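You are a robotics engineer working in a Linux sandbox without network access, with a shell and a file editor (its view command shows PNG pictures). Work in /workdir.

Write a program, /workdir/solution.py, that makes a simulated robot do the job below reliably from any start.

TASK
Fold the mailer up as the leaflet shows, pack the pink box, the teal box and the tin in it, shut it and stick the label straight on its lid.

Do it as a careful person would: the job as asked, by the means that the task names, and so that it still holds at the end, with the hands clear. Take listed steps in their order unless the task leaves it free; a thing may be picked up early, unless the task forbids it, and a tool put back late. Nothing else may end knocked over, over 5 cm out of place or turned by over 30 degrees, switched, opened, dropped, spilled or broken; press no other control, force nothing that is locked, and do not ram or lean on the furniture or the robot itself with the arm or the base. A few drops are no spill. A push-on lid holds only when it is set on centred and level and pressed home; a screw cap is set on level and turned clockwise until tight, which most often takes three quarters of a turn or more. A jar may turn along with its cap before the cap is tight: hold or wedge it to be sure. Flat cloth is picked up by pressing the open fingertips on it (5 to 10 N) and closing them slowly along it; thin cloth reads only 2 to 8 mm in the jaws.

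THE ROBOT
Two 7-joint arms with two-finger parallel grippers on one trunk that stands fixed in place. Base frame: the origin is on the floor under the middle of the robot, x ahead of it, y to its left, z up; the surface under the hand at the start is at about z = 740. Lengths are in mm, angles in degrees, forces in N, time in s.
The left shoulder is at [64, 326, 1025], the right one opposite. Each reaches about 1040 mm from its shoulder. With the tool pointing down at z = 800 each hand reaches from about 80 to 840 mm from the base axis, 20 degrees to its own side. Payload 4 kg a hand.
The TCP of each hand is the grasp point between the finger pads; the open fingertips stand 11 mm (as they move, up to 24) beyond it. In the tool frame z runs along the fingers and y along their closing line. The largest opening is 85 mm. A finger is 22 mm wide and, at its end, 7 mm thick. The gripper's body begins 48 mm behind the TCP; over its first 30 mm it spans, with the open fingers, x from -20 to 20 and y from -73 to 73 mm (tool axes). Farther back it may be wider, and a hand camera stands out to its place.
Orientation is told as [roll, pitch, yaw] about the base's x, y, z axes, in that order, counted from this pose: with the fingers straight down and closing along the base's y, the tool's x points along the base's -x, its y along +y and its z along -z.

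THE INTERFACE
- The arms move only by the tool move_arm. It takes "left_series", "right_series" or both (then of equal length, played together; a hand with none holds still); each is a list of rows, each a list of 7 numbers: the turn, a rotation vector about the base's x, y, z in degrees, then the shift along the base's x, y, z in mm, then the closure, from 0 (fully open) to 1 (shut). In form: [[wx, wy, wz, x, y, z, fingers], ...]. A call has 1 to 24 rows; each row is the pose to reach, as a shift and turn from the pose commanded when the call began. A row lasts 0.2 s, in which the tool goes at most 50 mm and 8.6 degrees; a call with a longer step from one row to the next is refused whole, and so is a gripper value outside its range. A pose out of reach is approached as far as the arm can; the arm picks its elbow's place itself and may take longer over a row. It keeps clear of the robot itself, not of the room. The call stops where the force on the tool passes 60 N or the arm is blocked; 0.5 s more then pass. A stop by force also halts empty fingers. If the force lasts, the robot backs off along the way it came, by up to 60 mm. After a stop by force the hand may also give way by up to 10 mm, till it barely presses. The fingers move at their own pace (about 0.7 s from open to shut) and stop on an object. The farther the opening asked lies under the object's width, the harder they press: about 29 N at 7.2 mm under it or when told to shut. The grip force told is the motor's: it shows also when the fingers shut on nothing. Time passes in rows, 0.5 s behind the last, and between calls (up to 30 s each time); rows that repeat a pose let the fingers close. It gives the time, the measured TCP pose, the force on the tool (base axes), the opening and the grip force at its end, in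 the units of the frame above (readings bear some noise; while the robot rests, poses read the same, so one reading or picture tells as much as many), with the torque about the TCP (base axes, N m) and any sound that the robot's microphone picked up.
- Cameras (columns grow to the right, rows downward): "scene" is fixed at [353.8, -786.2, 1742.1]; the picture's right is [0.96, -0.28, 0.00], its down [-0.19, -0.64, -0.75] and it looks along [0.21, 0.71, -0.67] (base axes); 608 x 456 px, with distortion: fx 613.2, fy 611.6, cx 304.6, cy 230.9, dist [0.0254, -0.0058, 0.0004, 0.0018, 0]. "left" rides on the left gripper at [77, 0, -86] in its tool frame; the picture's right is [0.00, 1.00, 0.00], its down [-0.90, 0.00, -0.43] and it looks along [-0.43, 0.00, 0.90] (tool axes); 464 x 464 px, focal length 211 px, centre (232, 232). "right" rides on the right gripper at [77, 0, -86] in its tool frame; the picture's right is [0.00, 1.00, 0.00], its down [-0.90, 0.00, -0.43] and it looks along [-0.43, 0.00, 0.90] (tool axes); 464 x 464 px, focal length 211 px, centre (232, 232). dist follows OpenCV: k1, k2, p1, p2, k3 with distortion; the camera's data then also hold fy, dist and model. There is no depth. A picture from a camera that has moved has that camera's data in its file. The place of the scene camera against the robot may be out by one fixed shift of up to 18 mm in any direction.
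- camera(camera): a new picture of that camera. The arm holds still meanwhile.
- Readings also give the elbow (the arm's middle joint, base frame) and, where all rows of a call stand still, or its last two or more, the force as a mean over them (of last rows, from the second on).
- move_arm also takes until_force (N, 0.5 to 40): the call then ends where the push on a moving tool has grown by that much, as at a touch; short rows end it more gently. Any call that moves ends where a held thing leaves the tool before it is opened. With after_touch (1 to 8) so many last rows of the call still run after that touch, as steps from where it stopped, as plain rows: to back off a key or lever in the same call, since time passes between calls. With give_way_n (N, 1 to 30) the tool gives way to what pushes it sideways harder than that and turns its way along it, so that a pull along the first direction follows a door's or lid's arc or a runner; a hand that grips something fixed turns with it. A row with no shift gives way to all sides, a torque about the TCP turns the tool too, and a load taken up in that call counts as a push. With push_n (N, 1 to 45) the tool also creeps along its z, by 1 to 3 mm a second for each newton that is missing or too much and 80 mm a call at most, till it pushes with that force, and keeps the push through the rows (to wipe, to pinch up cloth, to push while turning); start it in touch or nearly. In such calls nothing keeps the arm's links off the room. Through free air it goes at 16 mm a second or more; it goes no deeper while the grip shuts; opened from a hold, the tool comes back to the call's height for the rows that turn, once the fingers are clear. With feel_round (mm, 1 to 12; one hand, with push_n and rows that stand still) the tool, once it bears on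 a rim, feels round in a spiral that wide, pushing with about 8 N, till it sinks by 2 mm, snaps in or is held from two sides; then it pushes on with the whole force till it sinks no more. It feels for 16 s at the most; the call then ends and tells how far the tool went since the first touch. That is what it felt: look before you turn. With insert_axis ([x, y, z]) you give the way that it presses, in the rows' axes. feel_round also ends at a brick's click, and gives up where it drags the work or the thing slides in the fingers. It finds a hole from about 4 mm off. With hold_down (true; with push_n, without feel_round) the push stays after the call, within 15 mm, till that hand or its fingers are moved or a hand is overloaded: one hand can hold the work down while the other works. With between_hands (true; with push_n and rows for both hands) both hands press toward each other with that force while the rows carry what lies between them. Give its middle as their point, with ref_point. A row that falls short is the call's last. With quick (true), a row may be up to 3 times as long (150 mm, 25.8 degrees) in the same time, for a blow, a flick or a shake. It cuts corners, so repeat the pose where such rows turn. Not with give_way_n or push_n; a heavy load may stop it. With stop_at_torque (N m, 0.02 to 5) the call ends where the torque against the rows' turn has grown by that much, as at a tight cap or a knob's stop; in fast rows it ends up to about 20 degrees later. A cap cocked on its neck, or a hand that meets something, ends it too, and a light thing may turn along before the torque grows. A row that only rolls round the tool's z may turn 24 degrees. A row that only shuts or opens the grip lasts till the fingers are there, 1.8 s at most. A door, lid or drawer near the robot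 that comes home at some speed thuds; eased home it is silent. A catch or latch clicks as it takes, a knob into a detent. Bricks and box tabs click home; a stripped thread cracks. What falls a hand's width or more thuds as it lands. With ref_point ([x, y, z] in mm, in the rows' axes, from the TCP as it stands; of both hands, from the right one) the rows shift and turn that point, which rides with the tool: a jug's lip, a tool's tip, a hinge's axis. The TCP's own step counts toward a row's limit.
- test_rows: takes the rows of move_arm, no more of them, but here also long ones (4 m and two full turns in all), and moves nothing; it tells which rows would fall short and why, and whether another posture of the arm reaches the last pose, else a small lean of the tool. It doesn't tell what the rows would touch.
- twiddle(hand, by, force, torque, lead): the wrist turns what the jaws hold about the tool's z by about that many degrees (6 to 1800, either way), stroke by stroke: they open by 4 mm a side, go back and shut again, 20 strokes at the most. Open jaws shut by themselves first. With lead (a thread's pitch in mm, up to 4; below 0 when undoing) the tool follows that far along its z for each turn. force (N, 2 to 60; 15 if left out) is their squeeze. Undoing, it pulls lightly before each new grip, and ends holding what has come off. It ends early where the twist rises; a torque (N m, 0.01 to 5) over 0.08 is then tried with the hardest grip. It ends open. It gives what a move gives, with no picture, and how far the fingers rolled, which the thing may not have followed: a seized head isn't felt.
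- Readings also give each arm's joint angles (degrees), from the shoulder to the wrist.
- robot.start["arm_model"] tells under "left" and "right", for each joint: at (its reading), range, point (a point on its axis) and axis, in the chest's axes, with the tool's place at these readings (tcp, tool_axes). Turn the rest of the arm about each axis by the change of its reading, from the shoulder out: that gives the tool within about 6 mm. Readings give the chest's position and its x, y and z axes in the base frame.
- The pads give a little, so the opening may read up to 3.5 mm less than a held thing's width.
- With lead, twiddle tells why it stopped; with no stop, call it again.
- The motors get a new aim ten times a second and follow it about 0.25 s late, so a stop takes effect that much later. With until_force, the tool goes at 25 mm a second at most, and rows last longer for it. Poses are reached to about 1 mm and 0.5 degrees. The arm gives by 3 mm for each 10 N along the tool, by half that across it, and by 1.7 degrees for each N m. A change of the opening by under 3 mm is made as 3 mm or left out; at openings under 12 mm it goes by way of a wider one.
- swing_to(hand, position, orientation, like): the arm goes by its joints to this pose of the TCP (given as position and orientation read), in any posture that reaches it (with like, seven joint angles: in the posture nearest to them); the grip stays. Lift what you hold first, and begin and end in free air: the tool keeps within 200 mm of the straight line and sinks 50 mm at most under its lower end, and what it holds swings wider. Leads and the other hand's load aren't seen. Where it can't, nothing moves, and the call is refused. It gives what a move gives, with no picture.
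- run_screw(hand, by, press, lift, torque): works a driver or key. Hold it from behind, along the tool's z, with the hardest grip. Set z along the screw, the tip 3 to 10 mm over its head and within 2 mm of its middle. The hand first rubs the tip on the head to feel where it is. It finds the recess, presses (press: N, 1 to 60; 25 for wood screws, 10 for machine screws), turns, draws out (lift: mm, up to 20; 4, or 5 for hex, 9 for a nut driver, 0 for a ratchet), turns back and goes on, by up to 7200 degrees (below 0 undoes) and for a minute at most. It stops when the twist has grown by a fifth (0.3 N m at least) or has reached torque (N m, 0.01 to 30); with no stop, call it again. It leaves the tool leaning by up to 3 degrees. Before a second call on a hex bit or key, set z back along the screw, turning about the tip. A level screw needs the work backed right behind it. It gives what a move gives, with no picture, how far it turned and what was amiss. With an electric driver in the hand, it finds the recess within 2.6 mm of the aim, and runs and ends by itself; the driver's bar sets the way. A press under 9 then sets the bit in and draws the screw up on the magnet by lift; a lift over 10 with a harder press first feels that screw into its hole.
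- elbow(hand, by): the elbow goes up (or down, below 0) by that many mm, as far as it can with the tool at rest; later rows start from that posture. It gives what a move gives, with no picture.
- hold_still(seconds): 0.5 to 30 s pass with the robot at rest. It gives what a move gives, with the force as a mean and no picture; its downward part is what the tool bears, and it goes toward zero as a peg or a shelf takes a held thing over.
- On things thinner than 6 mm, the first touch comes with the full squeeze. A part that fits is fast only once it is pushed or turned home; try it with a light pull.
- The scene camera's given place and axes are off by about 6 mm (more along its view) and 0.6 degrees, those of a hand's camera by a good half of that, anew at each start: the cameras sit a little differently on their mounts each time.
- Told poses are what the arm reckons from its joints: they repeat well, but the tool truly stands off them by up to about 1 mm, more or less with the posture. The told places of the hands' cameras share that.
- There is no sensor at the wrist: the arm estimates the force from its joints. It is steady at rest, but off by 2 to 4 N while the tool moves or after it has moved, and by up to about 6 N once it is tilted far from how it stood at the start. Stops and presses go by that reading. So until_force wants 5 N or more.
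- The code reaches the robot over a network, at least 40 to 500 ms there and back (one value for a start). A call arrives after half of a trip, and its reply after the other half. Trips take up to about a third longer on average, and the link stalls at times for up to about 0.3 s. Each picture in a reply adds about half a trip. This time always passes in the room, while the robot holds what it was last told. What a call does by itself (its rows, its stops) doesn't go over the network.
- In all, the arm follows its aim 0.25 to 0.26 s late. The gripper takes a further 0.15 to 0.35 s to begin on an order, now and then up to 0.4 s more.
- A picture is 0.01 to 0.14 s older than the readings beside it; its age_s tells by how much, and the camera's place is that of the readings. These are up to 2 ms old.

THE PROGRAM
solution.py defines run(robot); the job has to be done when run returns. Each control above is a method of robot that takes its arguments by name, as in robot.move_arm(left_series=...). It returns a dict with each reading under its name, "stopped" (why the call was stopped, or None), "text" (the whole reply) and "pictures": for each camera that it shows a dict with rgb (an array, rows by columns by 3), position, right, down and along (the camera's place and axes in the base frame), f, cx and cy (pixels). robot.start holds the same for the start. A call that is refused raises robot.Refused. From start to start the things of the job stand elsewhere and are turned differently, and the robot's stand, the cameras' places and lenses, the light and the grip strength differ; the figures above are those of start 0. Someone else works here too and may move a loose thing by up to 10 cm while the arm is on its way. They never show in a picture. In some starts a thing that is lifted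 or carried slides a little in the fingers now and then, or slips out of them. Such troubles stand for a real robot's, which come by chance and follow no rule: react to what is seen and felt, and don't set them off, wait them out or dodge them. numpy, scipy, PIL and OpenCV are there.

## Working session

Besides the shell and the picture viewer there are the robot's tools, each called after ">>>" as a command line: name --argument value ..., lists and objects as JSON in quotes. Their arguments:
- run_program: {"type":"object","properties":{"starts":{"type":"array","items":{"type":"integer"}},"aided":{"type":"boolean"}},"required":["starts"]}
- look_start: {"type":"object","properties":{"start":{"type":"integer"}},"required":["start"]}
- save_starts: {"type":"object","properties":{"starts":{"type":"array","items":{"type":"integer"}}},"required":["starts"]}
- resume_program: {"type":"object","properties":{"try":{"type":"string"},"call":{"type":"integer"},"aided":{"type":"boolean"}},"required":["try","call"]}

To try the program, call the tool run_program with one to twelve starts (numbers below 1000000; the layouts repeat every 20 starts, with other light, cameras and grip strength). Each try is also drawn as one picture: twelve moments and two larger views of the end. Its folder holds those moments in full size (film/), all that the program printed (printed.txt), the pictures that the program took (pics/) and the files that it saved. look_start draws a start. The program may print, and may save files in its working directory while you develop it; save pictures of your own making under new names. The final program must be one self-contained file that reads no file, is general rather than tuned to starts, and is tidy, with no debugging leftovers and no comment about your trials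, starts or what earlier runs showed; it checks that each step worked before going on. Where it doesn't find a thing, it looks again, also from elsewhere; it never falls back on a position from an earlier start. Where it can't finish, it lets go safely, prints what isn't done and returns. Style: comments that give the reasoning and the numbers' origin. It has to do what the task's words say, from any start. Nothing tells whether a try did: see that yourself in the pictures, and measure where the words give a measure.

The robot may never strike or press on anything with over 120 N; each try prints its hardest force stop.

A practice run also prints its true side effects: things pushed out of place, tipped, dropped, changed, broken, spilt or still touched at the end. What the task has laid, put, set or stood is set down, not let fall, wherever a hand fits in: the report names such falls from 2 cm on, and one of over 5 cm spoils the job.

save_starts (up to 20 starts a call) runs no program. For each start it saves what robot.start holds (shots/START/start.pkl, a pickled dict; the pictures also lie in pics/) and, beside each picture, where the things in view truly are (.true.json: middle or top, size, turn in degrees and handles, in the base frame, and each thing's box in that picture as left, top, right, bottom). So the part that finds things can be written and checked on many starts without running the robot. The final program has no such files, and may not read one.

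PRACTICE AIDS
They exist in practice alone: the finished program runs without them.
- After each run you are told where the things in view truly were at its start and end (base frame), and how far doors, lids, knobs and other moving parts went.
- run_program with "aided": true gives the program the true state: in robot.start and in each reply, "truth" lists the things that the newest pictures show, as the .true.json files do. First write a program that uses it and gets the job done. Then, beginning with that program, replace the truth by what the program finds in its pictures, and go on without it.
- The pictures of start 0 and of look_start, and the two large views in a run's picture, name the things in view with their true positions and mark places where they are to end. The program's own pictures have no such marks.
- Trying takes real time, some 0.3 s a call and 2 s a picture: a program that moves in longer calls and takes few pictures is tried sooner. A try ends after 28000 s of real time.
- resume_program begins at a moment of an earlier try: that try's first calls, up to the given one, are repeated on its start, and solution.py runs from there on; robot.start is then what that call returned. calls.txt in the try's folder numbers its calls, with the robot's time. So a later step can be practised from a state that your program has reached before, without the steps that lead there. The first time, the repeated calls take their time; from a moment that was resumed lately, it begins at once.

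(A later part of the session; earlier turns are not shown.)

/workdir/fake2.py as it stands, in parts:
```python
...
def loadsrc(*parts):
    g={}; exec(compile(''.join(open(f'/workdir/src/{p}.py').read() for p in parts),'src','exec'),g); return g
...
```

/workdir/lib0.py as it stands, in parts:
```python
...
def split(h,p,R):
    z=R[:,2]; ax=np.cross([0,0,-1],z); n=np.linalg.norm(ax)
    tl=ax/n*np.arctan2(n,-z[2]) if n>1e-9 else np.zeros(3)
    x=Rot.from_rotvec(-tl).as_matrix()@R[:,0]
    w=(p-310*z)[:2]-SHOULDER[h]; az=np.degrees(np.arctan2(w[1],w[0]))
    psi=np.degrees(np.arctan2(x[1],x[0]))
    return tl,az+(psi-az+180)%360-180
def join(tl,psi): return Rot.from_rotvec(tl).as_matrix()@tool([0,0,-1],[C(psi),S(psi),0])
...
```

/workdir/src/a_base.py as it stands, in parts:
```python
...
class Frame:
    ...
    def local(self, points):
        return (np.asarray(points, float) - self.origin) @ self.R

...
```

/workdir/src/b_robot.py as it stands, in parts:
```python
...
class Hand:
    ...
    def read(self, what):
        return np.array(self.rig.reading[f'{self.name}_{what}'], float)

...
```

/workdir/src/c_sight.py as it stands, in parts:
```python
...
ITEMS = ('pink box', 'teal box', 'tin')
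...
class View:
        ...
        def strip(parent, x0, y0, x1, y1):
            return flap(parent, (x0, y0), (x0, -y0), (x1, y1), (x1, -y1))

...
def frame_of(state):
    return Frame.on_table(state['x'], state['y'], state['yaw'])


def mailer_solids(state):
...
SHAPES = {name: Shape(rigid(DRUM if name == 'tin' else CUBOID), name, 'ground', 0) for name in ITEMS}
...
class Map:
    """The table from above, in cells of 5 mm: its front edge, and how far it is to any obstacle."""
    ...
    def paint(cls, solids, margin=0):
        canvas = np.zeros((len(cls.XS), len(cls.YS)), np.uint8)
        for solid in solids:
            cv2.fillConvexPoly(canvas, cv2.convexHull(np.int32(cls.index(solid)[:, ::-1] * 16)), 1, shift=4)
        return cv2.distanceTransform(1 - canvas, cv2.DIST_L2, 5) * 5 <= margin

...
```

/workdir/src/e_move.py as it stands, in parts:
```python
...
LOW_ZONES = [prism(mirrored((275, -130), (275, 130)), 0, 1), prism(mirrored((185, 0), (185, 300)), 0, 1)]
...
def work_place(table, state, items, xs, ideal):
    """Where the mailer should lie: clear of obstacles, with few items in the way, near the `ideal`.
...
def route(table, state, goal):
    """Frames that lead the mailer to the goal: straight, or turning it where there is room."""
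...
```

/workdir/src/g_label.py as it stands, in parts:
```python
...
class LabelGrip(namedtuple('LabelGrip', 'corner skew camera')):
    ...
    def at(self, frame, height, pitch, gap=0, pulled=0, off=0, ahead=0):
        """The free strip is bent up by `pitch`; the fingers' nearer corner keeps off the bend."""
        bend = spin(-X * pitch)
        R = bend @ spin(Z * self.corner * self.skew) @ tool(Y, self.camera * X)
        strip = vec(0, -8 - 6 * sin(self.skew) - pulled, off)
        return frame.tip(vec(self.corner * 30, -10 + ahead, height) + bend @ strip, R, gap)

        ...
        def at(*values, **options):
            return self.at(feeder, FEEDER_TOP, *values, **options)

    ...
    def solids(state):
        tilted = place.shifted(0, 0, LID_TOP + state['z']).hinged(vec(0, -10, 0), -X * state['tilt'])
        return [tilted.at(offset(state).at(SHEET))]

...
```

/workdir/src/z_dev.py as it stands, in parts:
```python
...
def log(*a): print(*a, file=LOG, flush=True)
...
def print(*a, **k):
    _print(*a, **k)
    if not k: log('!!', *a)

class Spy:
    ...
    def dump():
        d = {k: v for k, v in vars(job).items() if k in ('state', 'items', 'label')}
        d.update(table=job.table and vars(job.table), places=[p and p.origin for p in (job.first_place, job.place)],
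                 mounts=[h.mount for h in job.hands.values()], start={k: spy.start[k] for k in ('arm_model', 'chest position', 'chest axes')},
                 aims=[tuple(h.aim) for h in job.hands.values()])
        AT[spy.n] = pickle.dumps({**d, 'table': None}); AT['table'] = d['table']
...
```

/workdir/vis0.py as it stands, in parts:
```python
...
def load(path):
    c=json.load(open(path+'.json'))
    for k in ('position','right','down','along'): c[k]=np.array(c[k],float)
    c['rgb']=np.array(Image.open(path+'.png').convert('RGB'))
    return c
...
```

```bash
cd /workdir && cat src/g_label.py && cat runs/065_start8/log.txt | cut -c1-200 && ls runs/065_start8
```

```text
# ------------------------------------------------------------------------ the label
#
# Its frame has x along the lines of print and y toward the feeder. The 20 mm in front of
# the feeder's bar are free to take and bend easily.

FEEDER_TOP = 75.5
LID_TOP = 53
LABEL_PLACE = (19, 1.5, 0)  # the leaflet shows it right of the lid's middle


class LabelGrip(namedtuple('LabelGrip', 'corner skew camera')):
    """A pinch at a front corner, where the label peels easiest; the fingers point `skew` inward."""

    def at(self, frame, height, pitch, gap=0, pulled=0, off=0, ahead=0):
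        """The free strip is bent up by `pitch`; the fingers' nearer corner keeps off the bend."""
        bend = spin(-X * pitch)
        R = bend @ spin(Z * self.corner * self.skew) @ tool(Y, self.camera * X)
        strip = vec(0, -8 - 6 * sin(self.skew) - pulled, off)
        return frame.tip(vec(self.corner * 30, -10 + ahead, height) + bend @ strip, R, gap)

    def peeling(self, feeder):
        def at(*values, **options):
            return self.at(feeder, FEEDER_TOP, *values, **options)

        return [at(25, 24, off=-2), at(25), *sweep(at, 25, 68, step=5)]

    def showing(self, place):
        return [self.at(place, LID_TOP + 100, 68), self.at(place, LID_TOP + 30, 12)]

    def laying(self, place):
        """The far edge, 40 mm from the bend, touches first and stays put while the rest comes down."""
        def at(z):
            return self.at(place, LID_TOP + z, 30, ahead=40 - np.sqrt(40 ** 2 - min(z, 20) ** 2))

        return sweep(at, 34, 5, step=4)

    def all_poses(self, feeder, place):
        return [*self.peeling(feeder), self.at(feeder, FEEDER_TOP, 68, pulled=75), *self.showing(place),
                *self.laying(place), self.laying(place)[-1].backed(70)]


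def choose_label_grip(rig, feeder, place):
    """The feeder stands on the right; which corner suits the arm depends on how it is turned."""
    best = (4, None, None)
    for side, skew, corner, camera in [*product([RIGHT], (15, 30, 0, 45), (RIGHT, LEFT), (1, -1)),
                                       *product([LEFT], (30, 15, 45), [LEFT], (-1, 1))]:
        hand, grip = rig.hands[side], LabelGrip(corner, skew, camera)
        room = hand.best_room(grip.all_poses(feeder, place), 190)
        best = max(best, (room, hand, grip), key=lambda choice: choice[0])
        if room >= ROOM - 2:
            break
    if best[1] is None:
        raise Trouble('the label cannot be reached')
    return best[1:]


def peel_label(hand, grip, feeder):
    """The glue gives way to a steady 6 N within seconds, whereas 12 N would shift the feeder."""
    around, shut, *bend = grip.peeling(feeder)
    hand.go(around, step=8)
    hand.go(*[shut] * 5)
    hand.go(*bend)
    idle = hand.read('contact_force')[2]
    for pulled in np.arange(1.5, 14, 1.5):      # each step adds 2.5 N for as long as it holds
        hand.go(grip.at(feeder, FEEDER_TOP, 68, pulled=pulled))
        for _ in range(5):
            if idle - hand.read('contact_force')[2] > 4.5:
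                hand.rig.pause(4)
    if hand.go(grip.at(feeder, FEEDER_TOP, 68, pulled=75), until_force=10):
        raise Trouble('the label does not come off')


def from_above(hand, place, height):
    """A picture with the camera, which sits 77 mm beside and 86 behind the TCP, right over the place."""
    R = place.R @ tool(-Z, -hand.side * X)
    hand.reach([Pose(place.at((0, 0, LID_TOP + height)) - R @ vec(77, 0, -86), R, 85)], 150)
    return hand.picture()


def label_in_hand(other, place):
    """Where to aim so that the label, as it sits in the fingers over the lid, lands on `place`."""
    def offset(state):
        return Frame((state['x'], state['y'], 0), spin(Z * state['yaw']))

    def solids(state):
        tilted = place.shifted(0, 0, LID_TOP + state['z']).hinged(vec(0, -10, 0), -X * state['tilt'])
        return [tilted.at(offset(state).at(SHEET))]

    shape = LABEL._replace(solids=solids)
    for height in (190, 230):
        views = [from_above(other, place, height)]
        state = search(shape, views, {'x': 0, 'y': 0, 'yaw': 0, 'z': 28, 'tilt': 19},   # it droops by 7
                       [(name, range(-15, 16, 3)) for name in ('x', 'y', 'yaw') * 2])
        state, quality = fit(shape, views, state, {**POSE_DOUBT, 'z': 4, 'tilt': 4})
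        if quality > 0.4:
            return Frame(place.at(offset(state).local(np.zeros(3))), place.R @ offset(state).R.T)
    raise Trouble('the label is not in the fingers')


def label_at(views, place):
    return next((state for state in sightings(LABEL, views, LID_TOP - 1)
                 if np.linalg.norm(frame_of(state).origin - place.origin) < 35), None)


def lay_label(hand, grip, place):
    """Lay it on the lid; the other hand holds it there while the finger under it pulls off the glue."""
    other = hand.rig.hands[-hand.side]

    def pressing(z):
        return place.tip((-grip.corner * 12, 13, LID_TOP + z), leaning(other.side, 30, -5, other.side * X),
                         spot=11 * X)

    for _ in range(3):
        hand.go(*grip.showing(place))
        aim = label_in_hand(other, place)
        other.reach([pressing(70), pressing(-10)], 150)
        hand.go(*grip.laying(aim), step=5)
        other.go(pressing(8))
        other.go(*[pressing(-10)] * 6, step=4)
        loose = grip.at(aim, LID_TOP + 5, 30, 10, off=5)
        hand.go(*[loose] * 5, loose.backed(40), step=3)
        hand.go(loose.backed(70).opened(0))     # if the label has come along, it is held again
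        other.go(pressing(70))
        if label_at([from_above(other, place, 190)], place):
            return
        other.reach([other.parking()])
    raise Trouble('the label does not stay on the lid')


def press_label(hand, place):
    """Dab it all over, the edge that was held last; rubbing would drag the box along."""
    def at(x, y, z):
        return place.tip((x, y, LID_TOP + z), leaning(hand.side, 0, 0))

    dabs = [at(x * way, y, z) for y, way in ((20, 1), (0, -1), (-20, 1))
            for x in (-28, -9.5, 9.5, 28) for z in (14, 2, -6, -6, 14)]
    hand.reach(dabs[::5], 130)
    hand.go(*dabs, dabs[-1].raised(70))


   swing left #2
   swing right #3
   swing left #14
   swing right #16
  label #19 625,-394,-59 err 0.6,0.1,-1.1
  pink box #19 512,279,-24 err -1.4,2.2,1.4
  teal box #19 751,175,-126 err 0.4,2.6,0.8
  tin #19 521,351,175 err 0.4,4.6,28.5
  survey 496,-62,39 err -0.1,-0.1,-0.3 353.0 [array([ 1.5,  5. , -1.1,  0.4, -0. ,  0.1]), array([-2.9, -1.8,  1.7,  0. ,  0.1,  0.3])]
== lay_out () #19 t=62
move the pink box aside #20
   swing left #22
  pink box #24 512,279,-24 err 2.4,0.4,1.0
   grip the pink box 41.6
   grip the pink box 41.6
  pink box #31 428,365,-23 err 2.4,0.6,1.1
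move the teal box aside #32
   swing left #34
  teal box #36 751,175,-126 err 2.4,0.7,-0.1
   grip the teal box 41.6
   grip the teal box 41.6
  teal box #43 753,275,-126 err 2.9,0.8,0.1
  goal [520.  30.]
  ear right (-1, -1, 1) 26 of 26
drag the mailer #44
   swing left #46
   swing right #50
   grip the ear 2.8
   swing right #61
  look #65 t=188 q=0.81 521,30,-88 err -0.1,-0.4,0.3  lfe=45(46)
== raise_back_wall () #65 t=188
bend the back wall up #65
   grip the ear 3.1
  look #79 t=228 q=0.72 519,31,-89 err 0.0,-0.5,0.4  bw=62(71?) lbe=12(13)
crease the back wall #79
  look #91 t=267 q=0.77 519,31,-89 err 0.7,-0.8,0.8  bw=98(96?) lbe=-39(-39) rbe=-41(-40)
== raise_front_wall () #91 t=267
  goal [565.  30.]
   swing right #93
  ear left (-1, -1, 1) 4 of 4
drag the mailer #94
   swing left #98
   grip the ear 2.8
  look #107 t=316 q=0.79 568,31,-89 err 0.1,1.6,0.1  lfe=45(46)
bend the front wall up #107
   grip the ear 3.1
  look #118 t=344 q=0.83 569,33,-89 err -0.2,0.8,0.7  fw=66(72?) lfe=10(13)
crease the front wall #118
   stop #122 stopped in row 19 (left hand): the force on the tool passed its limit at 60 N (the readings are from after the stop); the commanded pose is now the measured one []
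!! While trying to crease the front wall: stopped in row 19 (left hand): the force on the tool passed its limit at 60 N (the readings are from after the stop); the commanded pose is now the measured o
  look #131 t=370 q=0.76 616,42,-75 err 0.1,0.9,0.3  fw=65(66) lfe=12(13) rfe=0(0)
crease the front wall #131
   swing left #133
  look #144 t=409 q=0.80 617,43,-74 err 0.3,1.1,0.1  fw=96(94?) lfe=-40(-40) rfe=-42(-42)
== close_side (-1,) #144 t=409
put the box back #144
   grip the front wall 2.8
  look #151 t=424 q=0.84 566,29,-90 err 0.1,0.9,-0.2 
hold the front wall #151
   grip the front wall 2.8
fold the ears in #153
  look #163 t=464 q=0.73 567,28,-90 err 0.5,2.5,-0.1  lfe=83(85) lbe=85(80?)
lift the side flap #163
  look #170 t=480 q=0.70 568,30,-90 err 0.3,1.2,0.0  low=34(18?)
roll the side wall #170
   grip the inner wall 9.1
   heard #177 click
  look #180 t=506 q=0.64 567,30,-90 err 0.9,1.0,-0.0  low=92(89) lwt=90(90) liw=90(89)
  look #184 t=512 q=0.85 566,29,-90 err 1.1,0.9,-0.4 
== close_side (1,) #184 t=512
hold the front wall #184
   grip the front wall 2.8
fold the ears in #186
  look #196 t=556 q=0.85 568,29,-90 err 1.7,0.4,-0.1  rfe=83(86) rbe=84(82?)
lift the side flap #196
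  look #203 t=572 q=0.86 569,28,-90 err 1.9,0.1,-0.3  row=36(20?)
roll the side wall #203
   swing right #205
   grip the inner wall 9.1
   heard #212 click
  look #215 t=610 q=0.87 569,28,-90 err 1.9,0.6,-0.4  row=91(89) rwt=90(90) riw=90(89)
  look #219 t=617 q=0.65 568,29,-90 err 2.0,-0.1,-0.2 
== pack () #219 t=617
pack the pink box #220
   swing left #222
  pink box #224 428,365,-23 err 3.9,0.3,1.1
   grip the pink box 30.1
!! While trying to pack the pink box: the left hand missed the pink box (its jaws read 30.1 mm)
  look #232 t=645 q=0.76 568,29,-90 err 2.9,-1.5,0.0 
   swing left #234
   swing right #236
  pink box #239 391,310,-22 err -4.6,-1.1,2.1
pack the pink box #239
  pink box #241 391,310,-22 err -1.7,2.0,0.6
   grip the pink box 41.3
   grip the pink box 41.3
  look #249 t=694 q=0.76 568,31,-90 err 0.1,0.8,0.1 
pack the teal box #249
   swing left #251
  teal box #253 753,275,-126 err 3.3,0.9,-0.5
   grip the teal box 41.6
   grip the teal box 41.6
  look #261 t=729 q=0.74 568,31,-90 err 2.0,-0.7,0.1 
pack the tin #261
  tin #263 521,351,175 err 2.4,1.5,23.3
   grip the tin 43.8
   grip the tin 43.8
  look #271 t=751 q=0.75 568,31,-90 err 1.9,-0.2,0.1 
== shut () #271 t=751
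  look #274 t=754 q=0.86 568,31,-90 err 1.9,0.2,-0.0 
bend the wings in #274
   swing left #276
   grip a wing 2.8
   grip a wing 2.8
  look #287 t=800 q=0.74 573,32,-92 err 0.5,-0.0,0.8  llw=65(69) rlw=68(66)
crease the wings #287
  look #296 t=824 q=0.78 578,33,-92 err -0.6,0.2,1.1  llw=113(98) rlw=97(99)
bend the tuck flap #298
   swing right #300
   grip the tuck flap 3.1
  look #306 t=852 q=0.88 596,30,-92 err -0.2,0.8,0.7  tf=43(43) llw=113(98)
shut the lid #306
  look #315 t=876 q=0.93 607,28,-88 err 0.5,1.4,0.7  l=49(50) tf=48(51) llw=113(98)
shut the lid #315
  look #324 t=899 q=0.89 601,25,-90 err -0.3,0.3,-0.1  l=51(51) tf=62(61) llw=113(98)
shut the lid #324
  look #333 t=922 q=0.93 596,22,-94 err 0.3,1.1,-0.3  l=51(51) tf=61(61) llw=113(98)
!! Stopped: could not shut the lid. Not done: shut the lid, stick the label on.
end 340 934.2
at.pkl
calls.txt
film
film.png
joints.pkl
log.txt
pics
printed.txt
shots.pkl
solution.py
```

```bash
cd /workdir && cat sp.py && python3 - <<'E'
import pickle, numpy as np
J=pickle.load(open('runs/065_start8/joints.pkl','rb'))
for n,name,tag,j,p,kw in J:
    if 117<=n<=126 or 286<=n<=334:
        print(n,name,tag[:14],'L',np.round(p[0][0]).astype(int),np.round(p[0][2]).astype(int),p[0][3],'R',np.round(p[1][0]).astype(int),np.round(p[1][2]).astype(int),p[1][3],[k[0] for k in kw if 'series' in k], max([len(v) for k,v in kw.items() if 'series' in k] or [0]))
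E
python3 sp.py 065_start8 296 306 315 324
```

```text
"""sp.py run n1 n2 ... : montage of the shots taken at (or just before) these calls, cropped on the mailer"""
from vt import *
r=sys.argv[1]; S,hs=loadrun(r); ims=[]
for a in sys.argv[2:]:
    s=[s for s in S if s['n']<=int(a)][-1]; v=View(s['pic'],hs[s['cam']]); t=s['truth'].get('mailer')
    st=s.get('state') or next((x['state'] for x in S if x['n']>=s['n'] and 'state' in x),None) or [x['state'] for x in S if 'state' in x][-1]
    c=v.project(frame_of(st).at((0,10,35))); im=cv2.resize(s['pic']['rgb'],None,fx=2,fy=2,interpolation=cv2.INTER_CUBIC)
    im=cv2.getRectSubPix(im,(420,340),tuple(np.clip(c,(210,170),(718,758)).astype(float).tolist())); cv2.putText(im,f"{s['n']} {s['cam']}",(4,14),0,0.5,(255,255,0),1); ims.append(im)
save(ims,3)
119 move_arm crease the fro L [581  78 777] [-2  0 -1] 0.0 R [524 -98 996] [ 1  0 -1] 60.5 ['l'] 11
120 move_arm crease the fro L [581  77 767] [-7  3 22] 0.0 R [523 -98 996] [ 1  0 -1] 60.5 ['l'] 4
121 move_arm crease the fro L [582  77 767] [-7  3 22] 0.0 R [460 -19 800] [ 1 -1  2] 0.0 ['r'] 8
122 move_arm crease the fro L [584  76 770] [-2 -1  6] 10.1 R [535 -15 802] [-2 -1  1] 0.0 ['r'] 24
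123 move_arm crease the fro L [587  75 782] [-2  0  1] 25.9 R [535 -15 802] [-1 -1  1] 0.0 ['l'] 5
124 move_arm crease the fro L [576  92 828] [-2 -2 -2] 25.9 R [535 -15 802] [-1 -1  1] 0.0 ['l'] 3
125 move_arm crease the fro L [575  93 988] [-2 -2 -1] 25.9 R [535 -15 802] [-1 -1  1] 0.0 ['l'] 8
126 move_arm crease the fro L [575  93 987] [-2 -2 -1] 25.9 R [535 -15 802] [-1 -1  0] 16.1 ['r'] 5
288 move_arm crease the win L [617 176 864] [-1 -1 -3] 28.0 R [524 -99 995] [0 0 0] 60.5 ['l'] 14
289 move_arm crease the win L [617 176 864] [ 0 -2 -2] 28.0 R [ 611 -113  863] [1 0 0] 28.3 ['r'] 13
290 move_arm crease the win L [615 113 865] [-1 -1 -1] 28.0 R [612 -50 864] [ 1 -1 -1] 28.3 ['l', 'r'] 11
291 move_arm crease the win L [623 114 865] [-1 -1  3] 5.9 R [620 -52 864] [ 1 -2  1] 5.9 ['l', 'r'] 19
292 move_arm crease the win L [617 175 864] [-1 -2  0] 27.6 R [ 611 -113  864] [ 2  0 -1] 28.3 ['l', 'r'] 14
293 move_arm crease the win L [618 221 929] [ 1 -2  0] 27.6 R [ 610 -158  930] [ 1 -2 -2] 28.3 ['l', 'r'] 2
294 move_arm crease the win L [528 163 996] [ 1 -1  2] 60.5 R [528 -98 995] [2 0 0] 60.5 ['l', 'r'] 4
297 move_arm crease the win L [571 143 817] [0 0 2] 47.6 R [529 -98 995] [ 0  0 -1] 60.5 ['l'] 7
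298 move_arm crease the win L [571 143 806] [-1  0  8] 47.9 R [529 -98 995] [ 0  0 -1] 60.5 ['l'] 6
299 move_arm bend the tuck  L [571 143 806] [-1  0  8] 47.9 R [ 528  -98 1041] [0 0 0] 60.5 ['r'] 1
300 swing_to bend the tuck  L [571 143 806] [-1  0  9] 47.9 R [ 441  -80 1070] [ 2 -1  0] 60.5 [] 0
301 move_arm bend the tuck  L [571 142 806] [-3  1  9] 45.8 R [628   2 924] [ 1 -1  0] 34.3 ['r'] 8
302 move_arm bend the tuck  L [571 142 806] [-3  1  9] 45.8 R [629   2 924] [ 1  1 -1] 3.1 ['r'] 5
303 move_arm bend the tuck  L [571 143 804] [-2  2  5] 47.9 R [591   1 879] [ 2 -7 -2] 2.8 ['r'] 24
304 move_arm bend the tuck  L [571 143 804] [-2  2  5] 47.6 R [566 -36 942] [ 1 -3 -1] 16.8 ['r'] 21
305 move_arm bend the tuck  L [571 143 804] [-2  2  5] 47.6 R [532 -97 996] [2 0 0] 60.5 ['r'] 5
307 move_arm shut the lid L [571 143 804] [-2  1  5] 47.6 R [638   4 961] [0 1 1] 24.5 ['r'] 5
308 move_arm shut the lid L [571 143 804] [-1  1  4] 47.6 R [634   4 905] [-2 -2 13] 24.8 ['r'] 15
309 move_arm shut the lid L [572 143 803] [-1  0  5] 47.6 R [554   5 820] [-5 -5  3] 25.2 ['r'] 19
310 move_arm shut the lid L [571 143 803] [-2 -1  5] 47.6 R [551   7 828] [-1 -1  1] 46.5 ['r'] 6
311 move_arm shut the lid L [571 143 803] [-2 -1  5] 47.6 R [550   7 821] [0 1 2] 46.5 ['r'] 24
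312 move_arm shut the lid L [571 143 803] [-2 -1  5] 47.6 R [550   6 823] [ 1 -1  2] 46.9 ['r'] 1
313 move_arm shut the lid L [571 143 803] [-2 -1  5] 47.6 R [549   6 900] [-1  0  0] 46.5 ['r'] 2
314 move_arm shut the lid L [571 143 803] [-2 -1  5] 47.2 R [551 -99 995] [ 1 -1 -1] 60.5 ['r'] 5
316 move_arm shut the lid L [571 143 802] [-1 -1  0] 47.2 R [651   5 961] [ 0 -1  1] 24.5 ['r'] 5
317 move_arm shut the lid L [571 143 802] [-1 -1  1] 47.2 R [647   5 896] [0 0 1] 24.5 ['r'] 15
318 move_arm shut the lid L [571 143 802] [-1 -1  0] 47.2 R [567   2 823] [-5 -3  7] 25.2 ['r'] 19
319 move_arm shut the lid L [571 143 802] [-1 -2 -1] 47.2 R [564   1 827] [-1  0  1] 46.5 ['r'] 6
320 move_arm shut the lid L [571 143 802] [-1 -2 -1] 47.2 R [563   1 820] [-2  0  1] 46.5 ['r'] 24
321 move_arm shut the lid L [571 143 802] [-1 -2 -1] 47.2 R [564   1 823] [ 0 -1  1] 46.5 ['r'] 1
322 move_arm shut the lid L [571 143 802] [-1 -2 -1] 47.2 R [562   1 900] [ 0 -1 -1] 46.5 ['r'] 2
323 move_arm shut the lid L [571 143 802] [ 0 -3  0] 47.2 R [ 563 -101  995] [0 0 1] 60.5 ['r'] 5
325 move_arm shut the lid L [571 143 802] [-1 -2 -1] 47.2 R [644  -1 961] [-1  1  0] 24.5 ['r'] 5
326 move_arm shut the lid L [571 143 802] [-1 -2 -1] 47.2 R [639  -2 896] [-1  1  0] 24.5 ['r'] 15
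327 move_arm shut the lid L [571 143 802] [-1 -2 -1] 47.2 R [559   0 823] [-4 -3  6] 24.8 ['r'] 19
328 move_arm shut the lid L [571 143 802] [-1 -2  0] 47.2 R [556   0 826] [-1  0  2] 45.5 ['r'] 6
329 move_arm shut the lid L [571 143 802] [-1 -2  0] 47.2 R [555   0 820] [-1  0  0] 45.5 ['r'] 24
330 move_arm shut the lid L [571 143 802] [-1 -2  0] 47.2 R [555   0 823] [-2 -1  1] 45.5 ['r'] 1
331 move_arm shut the lid L [571 143 802] [-1 -2  0] 47.2 R [554   0 899] [-1 -1  0] 45.5 ['r'] 2
332 move_arm shut the lid L [571 143 802] [ 0 -3  0] 47.2 R [ 556 -104  996] [0 1 0] 60.9 ['r'] 5
334 move_arm shut the lid L [571 143 802] [ 0 -3  0] 63.3 R [ 556 -105  994] [0 1 0] 60.9 ['l'] 5
```

View /workdir/v/m1.png

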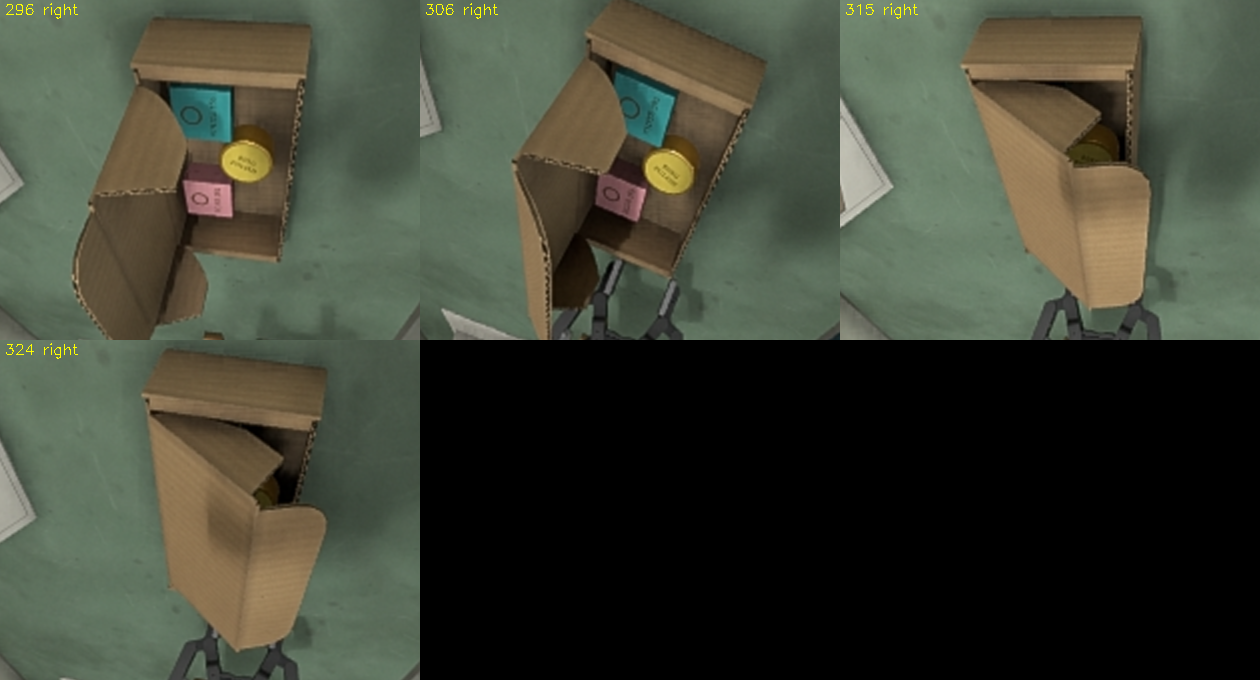

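```bash
cd /workdir && python3 - <<'E'
import pickle, numpy as np, re
for s in (8,9,11,13,14,16,17,3,4,5):
    J=pickle.load(open(f'runs/065_start{s}/joints.pkl','rb'))
    L=open(f'runs/065_start{s}/log.txt').read().split('\n')
    i=[k for k,l in enumerate(L) if l.startswith('crease the wings')][0]
    print('--',s,' | '.join(re.sub(r't=\d+ q=\S+ |look #\d+','',l).strip() for l in L[i:i+10] if 'look' in l))
    t=[x for x in J if x[2].startswith('bend the tuck') or x[2].startswith('shut the lid')]
    t=[x for x in t if x[1]=='move_arm'][:13]
    print('   L',' '.join(f"{x[4][0][2][2]:.0f}" for x in t),' R',' '.join(f"{x[4][1][2][0]:.0f},{x[4][1][2][2]:.0f}" for x in t))
    S=pickle.load(open(f'runs/065_start{s}/shots.pkl','rb'))
    x=[q for q in S if q['tag'].startswith('bend the tuck')][0]
    print('   ',{k[7:]:round(v['now']) for k,v in x['truth'].items() if k in('mailer lid','mailer back wall','mailer tuck flap')}, {k:round(x['state'][k]) for k in('lid','back','tuck')} if 'state' in x else '')
E
```

```text
-- 8 578,33,-92 err -0.6,0.2,1.1  llw=113(98) rlw=97(99) | 596,30,-92 err -0.2,0.8,0.7  tf=43(43) llw=113(98) | 607,28,-88 err 0.5,1.4,0.7  l=49(50) tf=48(51) llw=113(98) | 601,25,-90 err -0.3,0.3,-0.1  l=51(51) tf=62(61) llw=113(98)
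   L 8 9 9 5 5 5 5 4 5 5 5 5 5  R 0,-0 1,0 1,-1 2,-2 1,-1 2,0 -0,1 -2,13 -5,3 -1,1 -0,2 1,2 -1,-0
    {'back wall': 91, 'tuck flap': 43, 'lid': 1} {'lid': 1, 'back': 91, 'tuck': 43}
-- 9 580,32,-86 err 1.1,0.3,0.8  llw=105(98) rlw=103(98) | 585,30,-85 err 0.7,0.8,0.5  tf=48(47) | 587,29,-84 err 1.3,1.0,0.3  l=88(91) tf=88(88) | 587,28,-84 err 0.8,0.6,0.5  l=87(91?)
   L 12 11 11 7 7 7 6 7 6 5 5 5 5  R -2,2 0,0 0,2 -5,2 -4,1 -2,1 -0,-0 -1,9 -5,5 -2,2 0,1 -2,-1 -1,2
    {'back wall': 90, 'lid': 1, 'tuck flap': 47} {'lid': -1, 'back': 91, 'tuck': 48}
-- 11 581,54,-88 err -0.2,0.0,-0.4  llw=103(97) rlw=104(97) | 587,52,-88 err -1.9,1.5,0.2  tf=46(46) | 590,50,-86 err 0.1,2.5,-0.6  l=88(91) tf=87(88) | 590,50,-86 err -0.2,2.2,-0.7  l=88(91?)
   L 7 8 8 2 4 3 4 4 3 3 3 3 3  R -2,0 0,-3 -0,-2 -2,-3 -2,-2 -2,-0 -2,-0 -5,6 -1,2 0,-1 -2,-0 -2,-0 -1,-1
    {'lid': 2, 'back wall': 90, 'tuck flap': 46} {'lid': 0, 'back': 91, 'tuck': 46}
-- 13 576,33,-86 err 0.3,0.4,0.2  llw=109(97) rlw=96(98) | 580,31,-85 err 0.1,1.0,-0.3  tf=49(48) llw=109(97) | 583,30,-84 err 0.1,1.0,-0.5  l=88(91) tf=87(88) llw=109(97) | 583,29,-84 err -0.2,2.0,-0.4  l=88(91?)
   L 7 6 7 2 3 3 3 3 2 2 2 2 2  R 1,-0 0,1 0,-0 -1,2 0,0 1,-0 1,-0 0,11 -2,4 -0,2 -1,-1 -1,-1 0,1
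    {'back wall': 90, 'lid': 1, 'tuck flap': 48} {'lid': 0, 'back': 90, 'tuck': 49}
-- 14 576,15,-83 err -0.1,0.8,0.7  llw=103(97) rlw=112(97) | 581,14,-81 err -0.1,1.2,-0.1  tf=48(46) rlw=112(97) | 580,12,-81 err 0.1,2.0,-0.3  l=81(91) tf=92(88) | 580,12,-81 err 0.5,0.8,-0.2  l=81(91?)
   L 8 8 8 4 4 5 4 4 4 4 5 4 4  R 0,-0 -0,1 -1,1 0,-1 1,-1 1,1 -1,1 -1,10 -2,5 0,-0 1,-0 0,1 1,-0
    {'back wall': 90, 'lid': 2, 'tuck flap': 46} {'lid': -1, 'back': 92, 'tuck': 48}
-- 16 581,1,-88 err 1.2,1.5,0.5  llw=106(98) rlw=99(97) | 586,0,-87 err -1.0,1.4,0.1  tf=47(47) llw=106(97) | 589,-1,-85 err 0.6,1.6,-0.7  l=87(91) tf=88(88) llw=106(97) | 589,-2,-85 err 0.2,2.0,-0.7  l=88(91?)
   L 8 8 9 5 6 6 6 5 5 4 5 5 5  R 1,1 2,1 2,0 2,4 3,1 3,0 1,-0 1,10 1,2 1,3 1,0 1,1 3,1
    {'back wall': 90, 'lid': 2, 'tuck flap': 47} {'lid': 0, 'back': 91, 'tuck': 47}
-- 17 574,36,-88 err 0.3,0.8,-0.4  llw=101(97) rlw=109(98) | 580,34,-88 err -1.0,1.1,0.1  tf=47(46) rlw=108(98) | 581,33,-88 err -0.5,0.3,0.1  l=82(91) tf=92(88) | 581,33,-88 err -0.2,-0.2,-0.0  l=82(91?)
   L 8 8 8 5 6 6 6 6 5 4 5 5 5  R 1,-3 -0,-1 -0,-1 -2,-2 -1,-3 -1,-3 1,-1 -1,6 -1,2 -0,-0 1,-2 2,-2 0,-2
    {'back wall': 90, 'lid': 1, 'tuck flap': 46} {'lid': 1, 'back': 91, 'tuck': 47}
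-- 3 578,74,-86 err -0.5,-0.0,-0.1  llw=102(96) rlw=99(97) | 582,73,-84 err -0.4,0.1,-0.4  tf=47(46) | 583,72,-84 err -0.7,-0.4,-0.3  l=87(91) tf=88(88) | 583,72,-84 err -0.7,-0.5,-0.1  l=87(91?)
   L 10 9 9 7 8 7 6 6 6 6 6 6 6  R 0,0 0,-1 1,0 -1,1 2,-2 2,-2 1,-1 -1,8 -3,2 2,2 0,-1 0,-1 -0,-1
    {'back wall': 90, 'lid': 2, 'tuck flap': 46} {'lid': 1, 'back': 91, 'tuck': 47}
-- 4 559,-1,-87 err 0.7,2.0,0.7  llw=106(97) rlw=93(97) | 577,-5,-87 err -0.4,2.0,-0.1  fw=98(90) tf=44(44) llw=106(97) | 581,-4,-88 err -0.1,1.9,0.1  fw=98(89) l=83(92) tf=92(88) llw=106(97) | 581,-4,-88 err 0.1,1.9,0.2  l=82(92?)
   L 6 6 6 -2 -0 0 -0 -0 -0 -0 -0 -0 0  R 0,-1 0,-1 0,0 -4,0 -1,-0 1,-1 2,-0 -1,12 -1,5 1,1 1,-0 1,0 1,0
    {'back wall': 91, 'lid': 2, 'tuck flap': 44} {'lid': 1, 'back': 91, 'tuck': 44}
-- 5 575,13,-86 err 0.0,0.9,-0.3  llw=99(97) rlw=111(97) | 578,12,-85 err -0.3,1.3,0.2  tf=47(47) rlw=111(97) | 580,11,-84 err 0.1,1.2,-0.2  l=86(91) tf=89(88) | 580,11,-84 err 0.1,0.9,-0.2  l=88(91?)
   L 7 7 7 4 4 4 4 4 4 4 4 4 4  R -0,-0 1,1 1,0 -1,4 1,0 1,2 3,0 -1,10 0,4 1,2 1,-0 1,0 2,-0
    {'lid': 1, 'back wall': 90, 'tuck flap': 47} {'lid': 1, 'back': 90, 'tuck': 47}
```

```bash
cd /workdir && cat runs/065_start10/log.txt | cut -c1-200; echo; sed -n '/== pack/,$p' runs/065_start19/log.txt | cut -c1-200; cat dry.py; cat vt.py; cat ed.py
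```

```text
   swing left #2
   swing right #3
   swing left #14
   swing right #16
  label #19 744,-327,-88 err -0.3,0.3,0.2
  pink box #19 844,204,7 err 1.1,1.0,-0.7
  teal box #19 853,294,-22 err 1.8,1.1,1.5
  tin #19 638,408,116 err 1.1,1.4,-28.3
  survey 628,147,61 err 0.6,1.1,-0.3 503.0 [array([ 4.5,  0.7, -4.6,  0.2, -0.1,  0. ]), array([ 1.8,  1.3, -5.2, -0. , -0.1, -0.1])]
== lay_out () #19 t=58
move the pink box aside #20
  pink box #22 844,204,7 err 1.0,1.4,-0.1
   grip the pink box 41.2
   grip the pink box 41.2
  pink box #29 761,273,7 err 2.8,0.6,-0.9 tilt 5
move the teal box aside #30
  teal box #32 853,294,-22 err 1.3,0.3,0.2
   grip the teal box 41.2
   grip the teal box 41.2
  teal box #39 784,365,-22 err 1.4,0.3,0.2
  goal [538.  30.]
!! Stopped: there is no free place on the table. Not done: lay the blank out, raise the back wall, raise the front wall, close the sides, pack the things, shut the lid, stick the label on.
end 46 119.3

== pack () #194 t=531
pack the pink box #195
   swing left #197
  pink box #199 760,301,-85 err 1.7,-1.4,-0.9
   grip the pink box 41.5
   grip the pink box 41.5
  look #207 t=563 q=0.87 572,35,-89 err 2.0,-2.9,1.1 
pack the teal box #207
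  teal box #209 687,360,-120 err 0.4,-0.1,0.1
   grip the teal box 41.2
   stop #213 stopped in row 12 (left hand): the held thing left the tool; the commanded pose is now the measured one []
!! While trying to pack the teal box: stopped in row 12 (left hand): the held thing left the tool; the commanded pose is now the measured one
   swing left #218
  look #220 t=584 q=0.80 572,34,-89 err 2.6,-1.7,1.1 
  teal box #220 570,153,-91 err 2.2,-0.1,-1.9
pack the teal box #220
  teal box #222 570,153,-91 err 0.8,-0.0,-0.9
   grip the teal box 50.4
!! While trying to pack the teal box: the left hand missed the teal box (its jaws read 50.4 mm)
  look #230 t=603 q=0.68 567,43,-92 err 2.8,-4.4,1.0 
  teal box #230 570,159,-92 err 3.0,-0.5,-1.7
pack the teal box #230
  teal box #232 570,159,-92 err 1.1,-0.2,0.6
   grip the teal box 50.4
!! While trying to pack the teal box: the left hand missed the teal box (its jaws read 50.4 mm)
  look #240 t=622 q=0.79 568,49,-92 err 2.0,-3.7,1.4 
  teal box #240 571,165,-92 err 1.9,-1.1,-0.7
pack the teal box #240
  teal box #242 571,165,-92 err 1.6,-0.1,1.5
   grip the teal box 50.9
!! While trying to pack the teal box: the left hand missed the teal box (its jaws read 50.9 mm)
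  look #250 t=642 q=0.75 570,55,-91 err 2.7,-3.0,1.3 
  teal box #250 572,171,-91 err 1.9,-0.2,-3.6
!! Stopped: could not pack the teal box. Not done: pack the things, shut the lid, stick the label on.
end 257 651.4
"""Kinematic dry run of the whole job from saved surveys, with an oracle in place of the pictures."""
import sys,glob,pickle,time,numpy as np,fake2
from fake2 import loadsrc
G=loadsrc('a_base','b_robot','c_sight','d_fold','e_move','f_items','g_label','h_job'); globals().update({k:v for k,v in G.items() if k[0]!='_'})
def dry(path,verbose=False):
    d=pickle.load(open(path,'rb')); st=int(path.split('start')[1].split('/')[0])
    f=fake2.Fake(G,st%20,q={'left':HOME,'right':HOME}); job=Job(f); notes=[]
    job.state,job.items,job.label=d['state'],d['items'],d['label']; job.table=Map.__new__(Map); vars(job.table).update(d['table'])
    G['check_grip']=lambda *a:None; G['print']=lambda *a:notes.append('!! '+a[0]) if 'caught' not in a[0] else 0
    G['Hand'].picture=lambda s:None; G['Hand'].gap=property(lambda s:9.0)
    def look(sides=BOTH,expect=()):
        job.state.update(expect); spot=Frame.on_table(min(job.state['x'],620),job.state['y'],SQUARE)
        return job.pictures(sides,lambda hand:viewpoint(spot,hand.side,lean_and_heading(hand.aim.R)[1]))
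    job.look=look; job.find_item=lambda n,v:job.items[n]; job.find_label=lambda v:job.label; job.inside=lambda n,v:True
    G['label_in_hand']=lambda o,p:(G['from_above'](o,p,190),p)[1]; G['label_at']=lambda *a:True
    job.label_on_lid=lambda:dict(x=job.label_place().origin[0],y=job.label_place().origin[1],yaw=job.state['yaw'])
    c0=C0
    def carry(hand,name,grip,way,*a):
        c0(hand,name,grip,way,*a); p=way[-1].p; job.items[name]={**job.items[name],'x':p[0],'y':p[1]}
        if 'aside' in f.tag: notes.append(f'{name[:4]}>{p[0]:.0f},{p[1]:.0f}')
    G['carry_item']=carry
    def ce(*a):
        r=CE(*a); notes.append(f'ear {r[0].name[0]}{tuple(r[1][1:])} {r[2]}/{len(a[-1])}'); return r
    G['choose_ear']=ce
    def cl(*a):
        r=CL(*a); notes.append(f'label {r[0].name[0]}{tuple(r[1])}'); return r
    G['choose_label_grip']=cl
    at=job.attempt
    def attempt(what,*a,**k): f.tag=what; return at(what,*a,**k)
    job.attempt=attempt; t=time.time()
    try:
        for n in ('lay_out','raise_back_wall','raise_front_wall','close_sides','pack','shut','stick_label'): getattr(job,n)()
    except Trouble as e: notes.append(f'STOP {n}: {e}')
    m={}
    for l in f.log: m[l[0],l[1][0]]=min(m.get((l[0],l[1][0]),99),l[6])
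    P=lambda p:p and tuple(p.origin[:2].astype(int).tolist())
    print(st,P(job.first_place),P(job.place),f't={f.t:.0f} n={f.calls} sw={len(f.swings)} cpu={time.time()-t:.0f}','; '.join(notes),'| low',{f'{k[0][:22]}:{k[1]}':round(v) for k,v in m.items() if v<6},flush=True)
    if verbose: print([(s[0],s[1]) for s in f.swings])
    return f,job
C0,CE,CL=G['carry_item'],G['choose_ear'],G['choose_label_grip']
if __name__=='__main__':
    for a in sys.argv[1:]: dry(f'fix/start{a}/at.pkl',len(sys.argv)<5)
import pickle,time,sys,numpy as np,cv2
from fake2 import loadsrc
G=loadsrc('a_base','b_robot','c_sight','d_fold'); globals().update({k:v for k,v in G.items() if k[0]!='_'})
class H:
    def __init__(s,n): s.name=n; s.mount=np.zeros(6)
NAMES={'front wall':'front','back wall':'back','lid':'lid','tuck flap':'tuck'}
for sn,s in (('left',-1),('right',1)):
    NAMES.update({f'{sn} front ear':('ear',s,-1),f'{sn} back ear':('ear',s,1),f'{sn} lid wing':('wing',s),f'{sn} outer wall':('outer',s),f'{sn} wall top':('top',s),f'{sn} inner wall':('inner',s)})
def tstate(T):
    t=T['mailer']; st={'x':t['centre'][0],'y':t['centre'][1],'yaw':t['yaw']}
    for n,k in NAMES.items(): st[k]=T.get('mailer '+n,{}).get('now',0)
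    return st
def loadrun(r):
    S=pickle.load(open(f'/workdir/runs/{r}/shots.pkl','rb')); hs={n:H(n) for n in ('left','right')}
    return S,hs
PAL={'table':(0,120,0),'card':(200,150,80),'grey':(128,128,128),'pink box':(255,100,180),'teal box':(0,200,220),'tin':(255,255,0),'label':(255,255,255)}
def show(v,rgb=None,solids=(),rows=640):
    im=np.zeros((*v.size,3),np.uint8)
    if rgb is None:
        for k,c in PAL.items(): im[v.masks[k]]=c
    else: im=cv2.resize(rgb,None,fx=2,fy=2)
    for so in solids:
        a,b,t=v.outline(so); C=np.vstack(so)
        for p in v.project(C[a]*(1-t)+C[b]*t): cv2.circle(im,(int(round(p[0]*16)),int(round(p[1]*16))),16,(255,0,0),-1,cv2.LINE_AA,4)
    return im[:rows]
def save(ims,cols,scale=1,name='v/m1.png'):
    ims=list(ims)+[np.zeros_like(ims[0])]*(-len(ims)%cols)
    im=np.vstack([np.hstack(ims[i:i+cols]) for i in range(0,len(ims),cols)])
    cv2.imwrite('/workdir/'+name,cv2.resize(im,None,fx=scale,fy=scale,interpolation=cv2.INTER_AREA)[...,::-1])
def sub(f,a,b):
    f=f if '/' in f else __import__('glob').glob(f'/workdir/src/{f}_*.py')[0]
    s=open(f).read(); assert s.count(a)==1,(f,a,s.count(a)); open(f,'w').write(s.replace(a,b))
def between(f,a,b,new):
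    f=__import__('glob').glob(f'/workdir/src/{f}_*.py')[0]
    s=open(f).read(); assert s.count(a)==1,(f,a,s.count(a)); i=s.index(a); j=s.index(b,i+1) if b else len(s); open(f,'w').write(s[:i]+new+s[j:])
```

View /workdir/runs/065_start10/film.png

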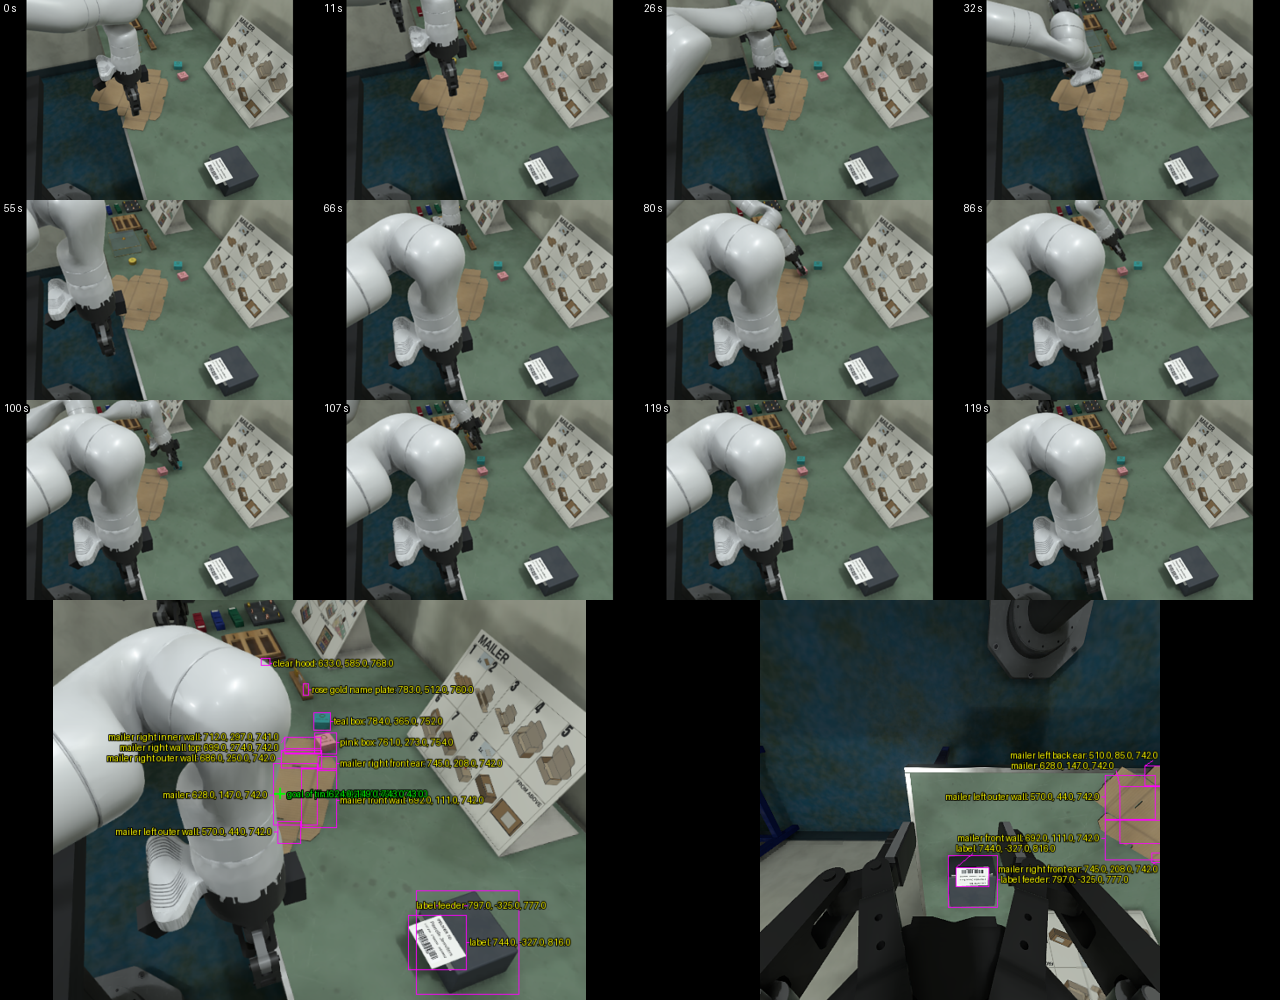

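```bash
cd /workdir && python3 - <<'E'
import pickle,os,glob
for s in range(20):
    p=f'runs/065_start{s}/at.pkl'
    if os.path.exists(p):
        A=pickle.load(open(p,'rb')); k=min(k for k in A if k!='table')
        os.makedirs(f'fix/start{s}',exist_ok=True); pickle.dump({**pickle.loads(A[k]),'table':A['table']},open(f'fix/start{s}/at.pkl','wb'))
print(sorted(glob.glob('fix/*')))
E
cat > mp.py <<'E'
"""mp.py starts…: maps with route and zones"""
import sys,pickle,numpy as np,cv2
from fake2 import loadsrc
G=loadsrc('a_base','b_robot','c_sight','d_fold','e_move','f_items'); globals().update({k:v for k,v in G.items() if k[0]!='_'})
ims=[]
for a in sys.argv[1:]:
    d=pickle.load(open(f'fix/start{a}/at.pkl','rb')); t=Map.__new__(Map); vars(t).update(d['table']); st,items=d['state'],d['items']
    edge=t.edge
    place=work_place(t,{**st,'back':90},items,np.arange(max(545,edge+55),max(585,edge+60),10),(565,30)); nearest=max(470,edge+35)
    first=work_place(t,st,items,np.arange(nearest,max(541,nearest+1),10),(520,place.origin[1]))
    fr=route(t,st,first); own=[frame_of(st).local(s) for s in mailer_solids(st)]
    im=np.zeros((*t.field.shape,3),np.uint8); im[t.field>0]=(60,110,60); im[t.field>58]=(70,150,70); im[Map.XS<edge]=(30,30,90)
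    z=[f.at(z) for f in (first,place) for z in LOW_ZONES]; sw=[f.at(s) for f in fr for s in own]
    im[Map.paint(z+sw,55)]//=2; im[Map.paint(sw)]=(120,90,50); im[Map.paint(mailer_solids(st))]=(200,150,80)
    for n,c in zip(ITEMS,((255,100,180),(0,200,220),(255,255,0))): im[Map.paint(SHAPES[n].solids(items[n]))]=c
    r=np.hypot(Map.CELLS[:,0]-60,Map.CELLS[:,1]-330).reshape(t.field.shape)
    for q in (370,730,800): im[np.abs(r-q)<2.5]=255
    im=cv2.resize(im[::-1,::-1],None,fx=1.2,fy=1.2,interpolation=cv2.INTER_NEAREST); cv2.putText(im,a,(4,16),0,0.6,(255,255,255),1); ims.append(im)
ims+=[np.zeros_like(ims[0])]*(-len(ims)%4)
cv2.imwrite('v/m1.png',np.vstack([np.hstack(ims[i:i+4]) for i in range(0,len(ims),4)])[...,::-1])
E
python3 mp.py $(seq 0 19)
```

```text
['fix/start0', 'fix/start1', 'fix/start10', 'fix/start11', 'fix/start12', 'fix/start13', 'fix/start14', 'fix/start15', 'fix/start16', 'fix/start17', 'fix/start18', 'fix/start19', 'fix/start2', 'fix/start3', 'fix/start4', 'fix/start5', 'fix/start6', 'fix/start7', 'fix/start8', 'fix/start9']
```

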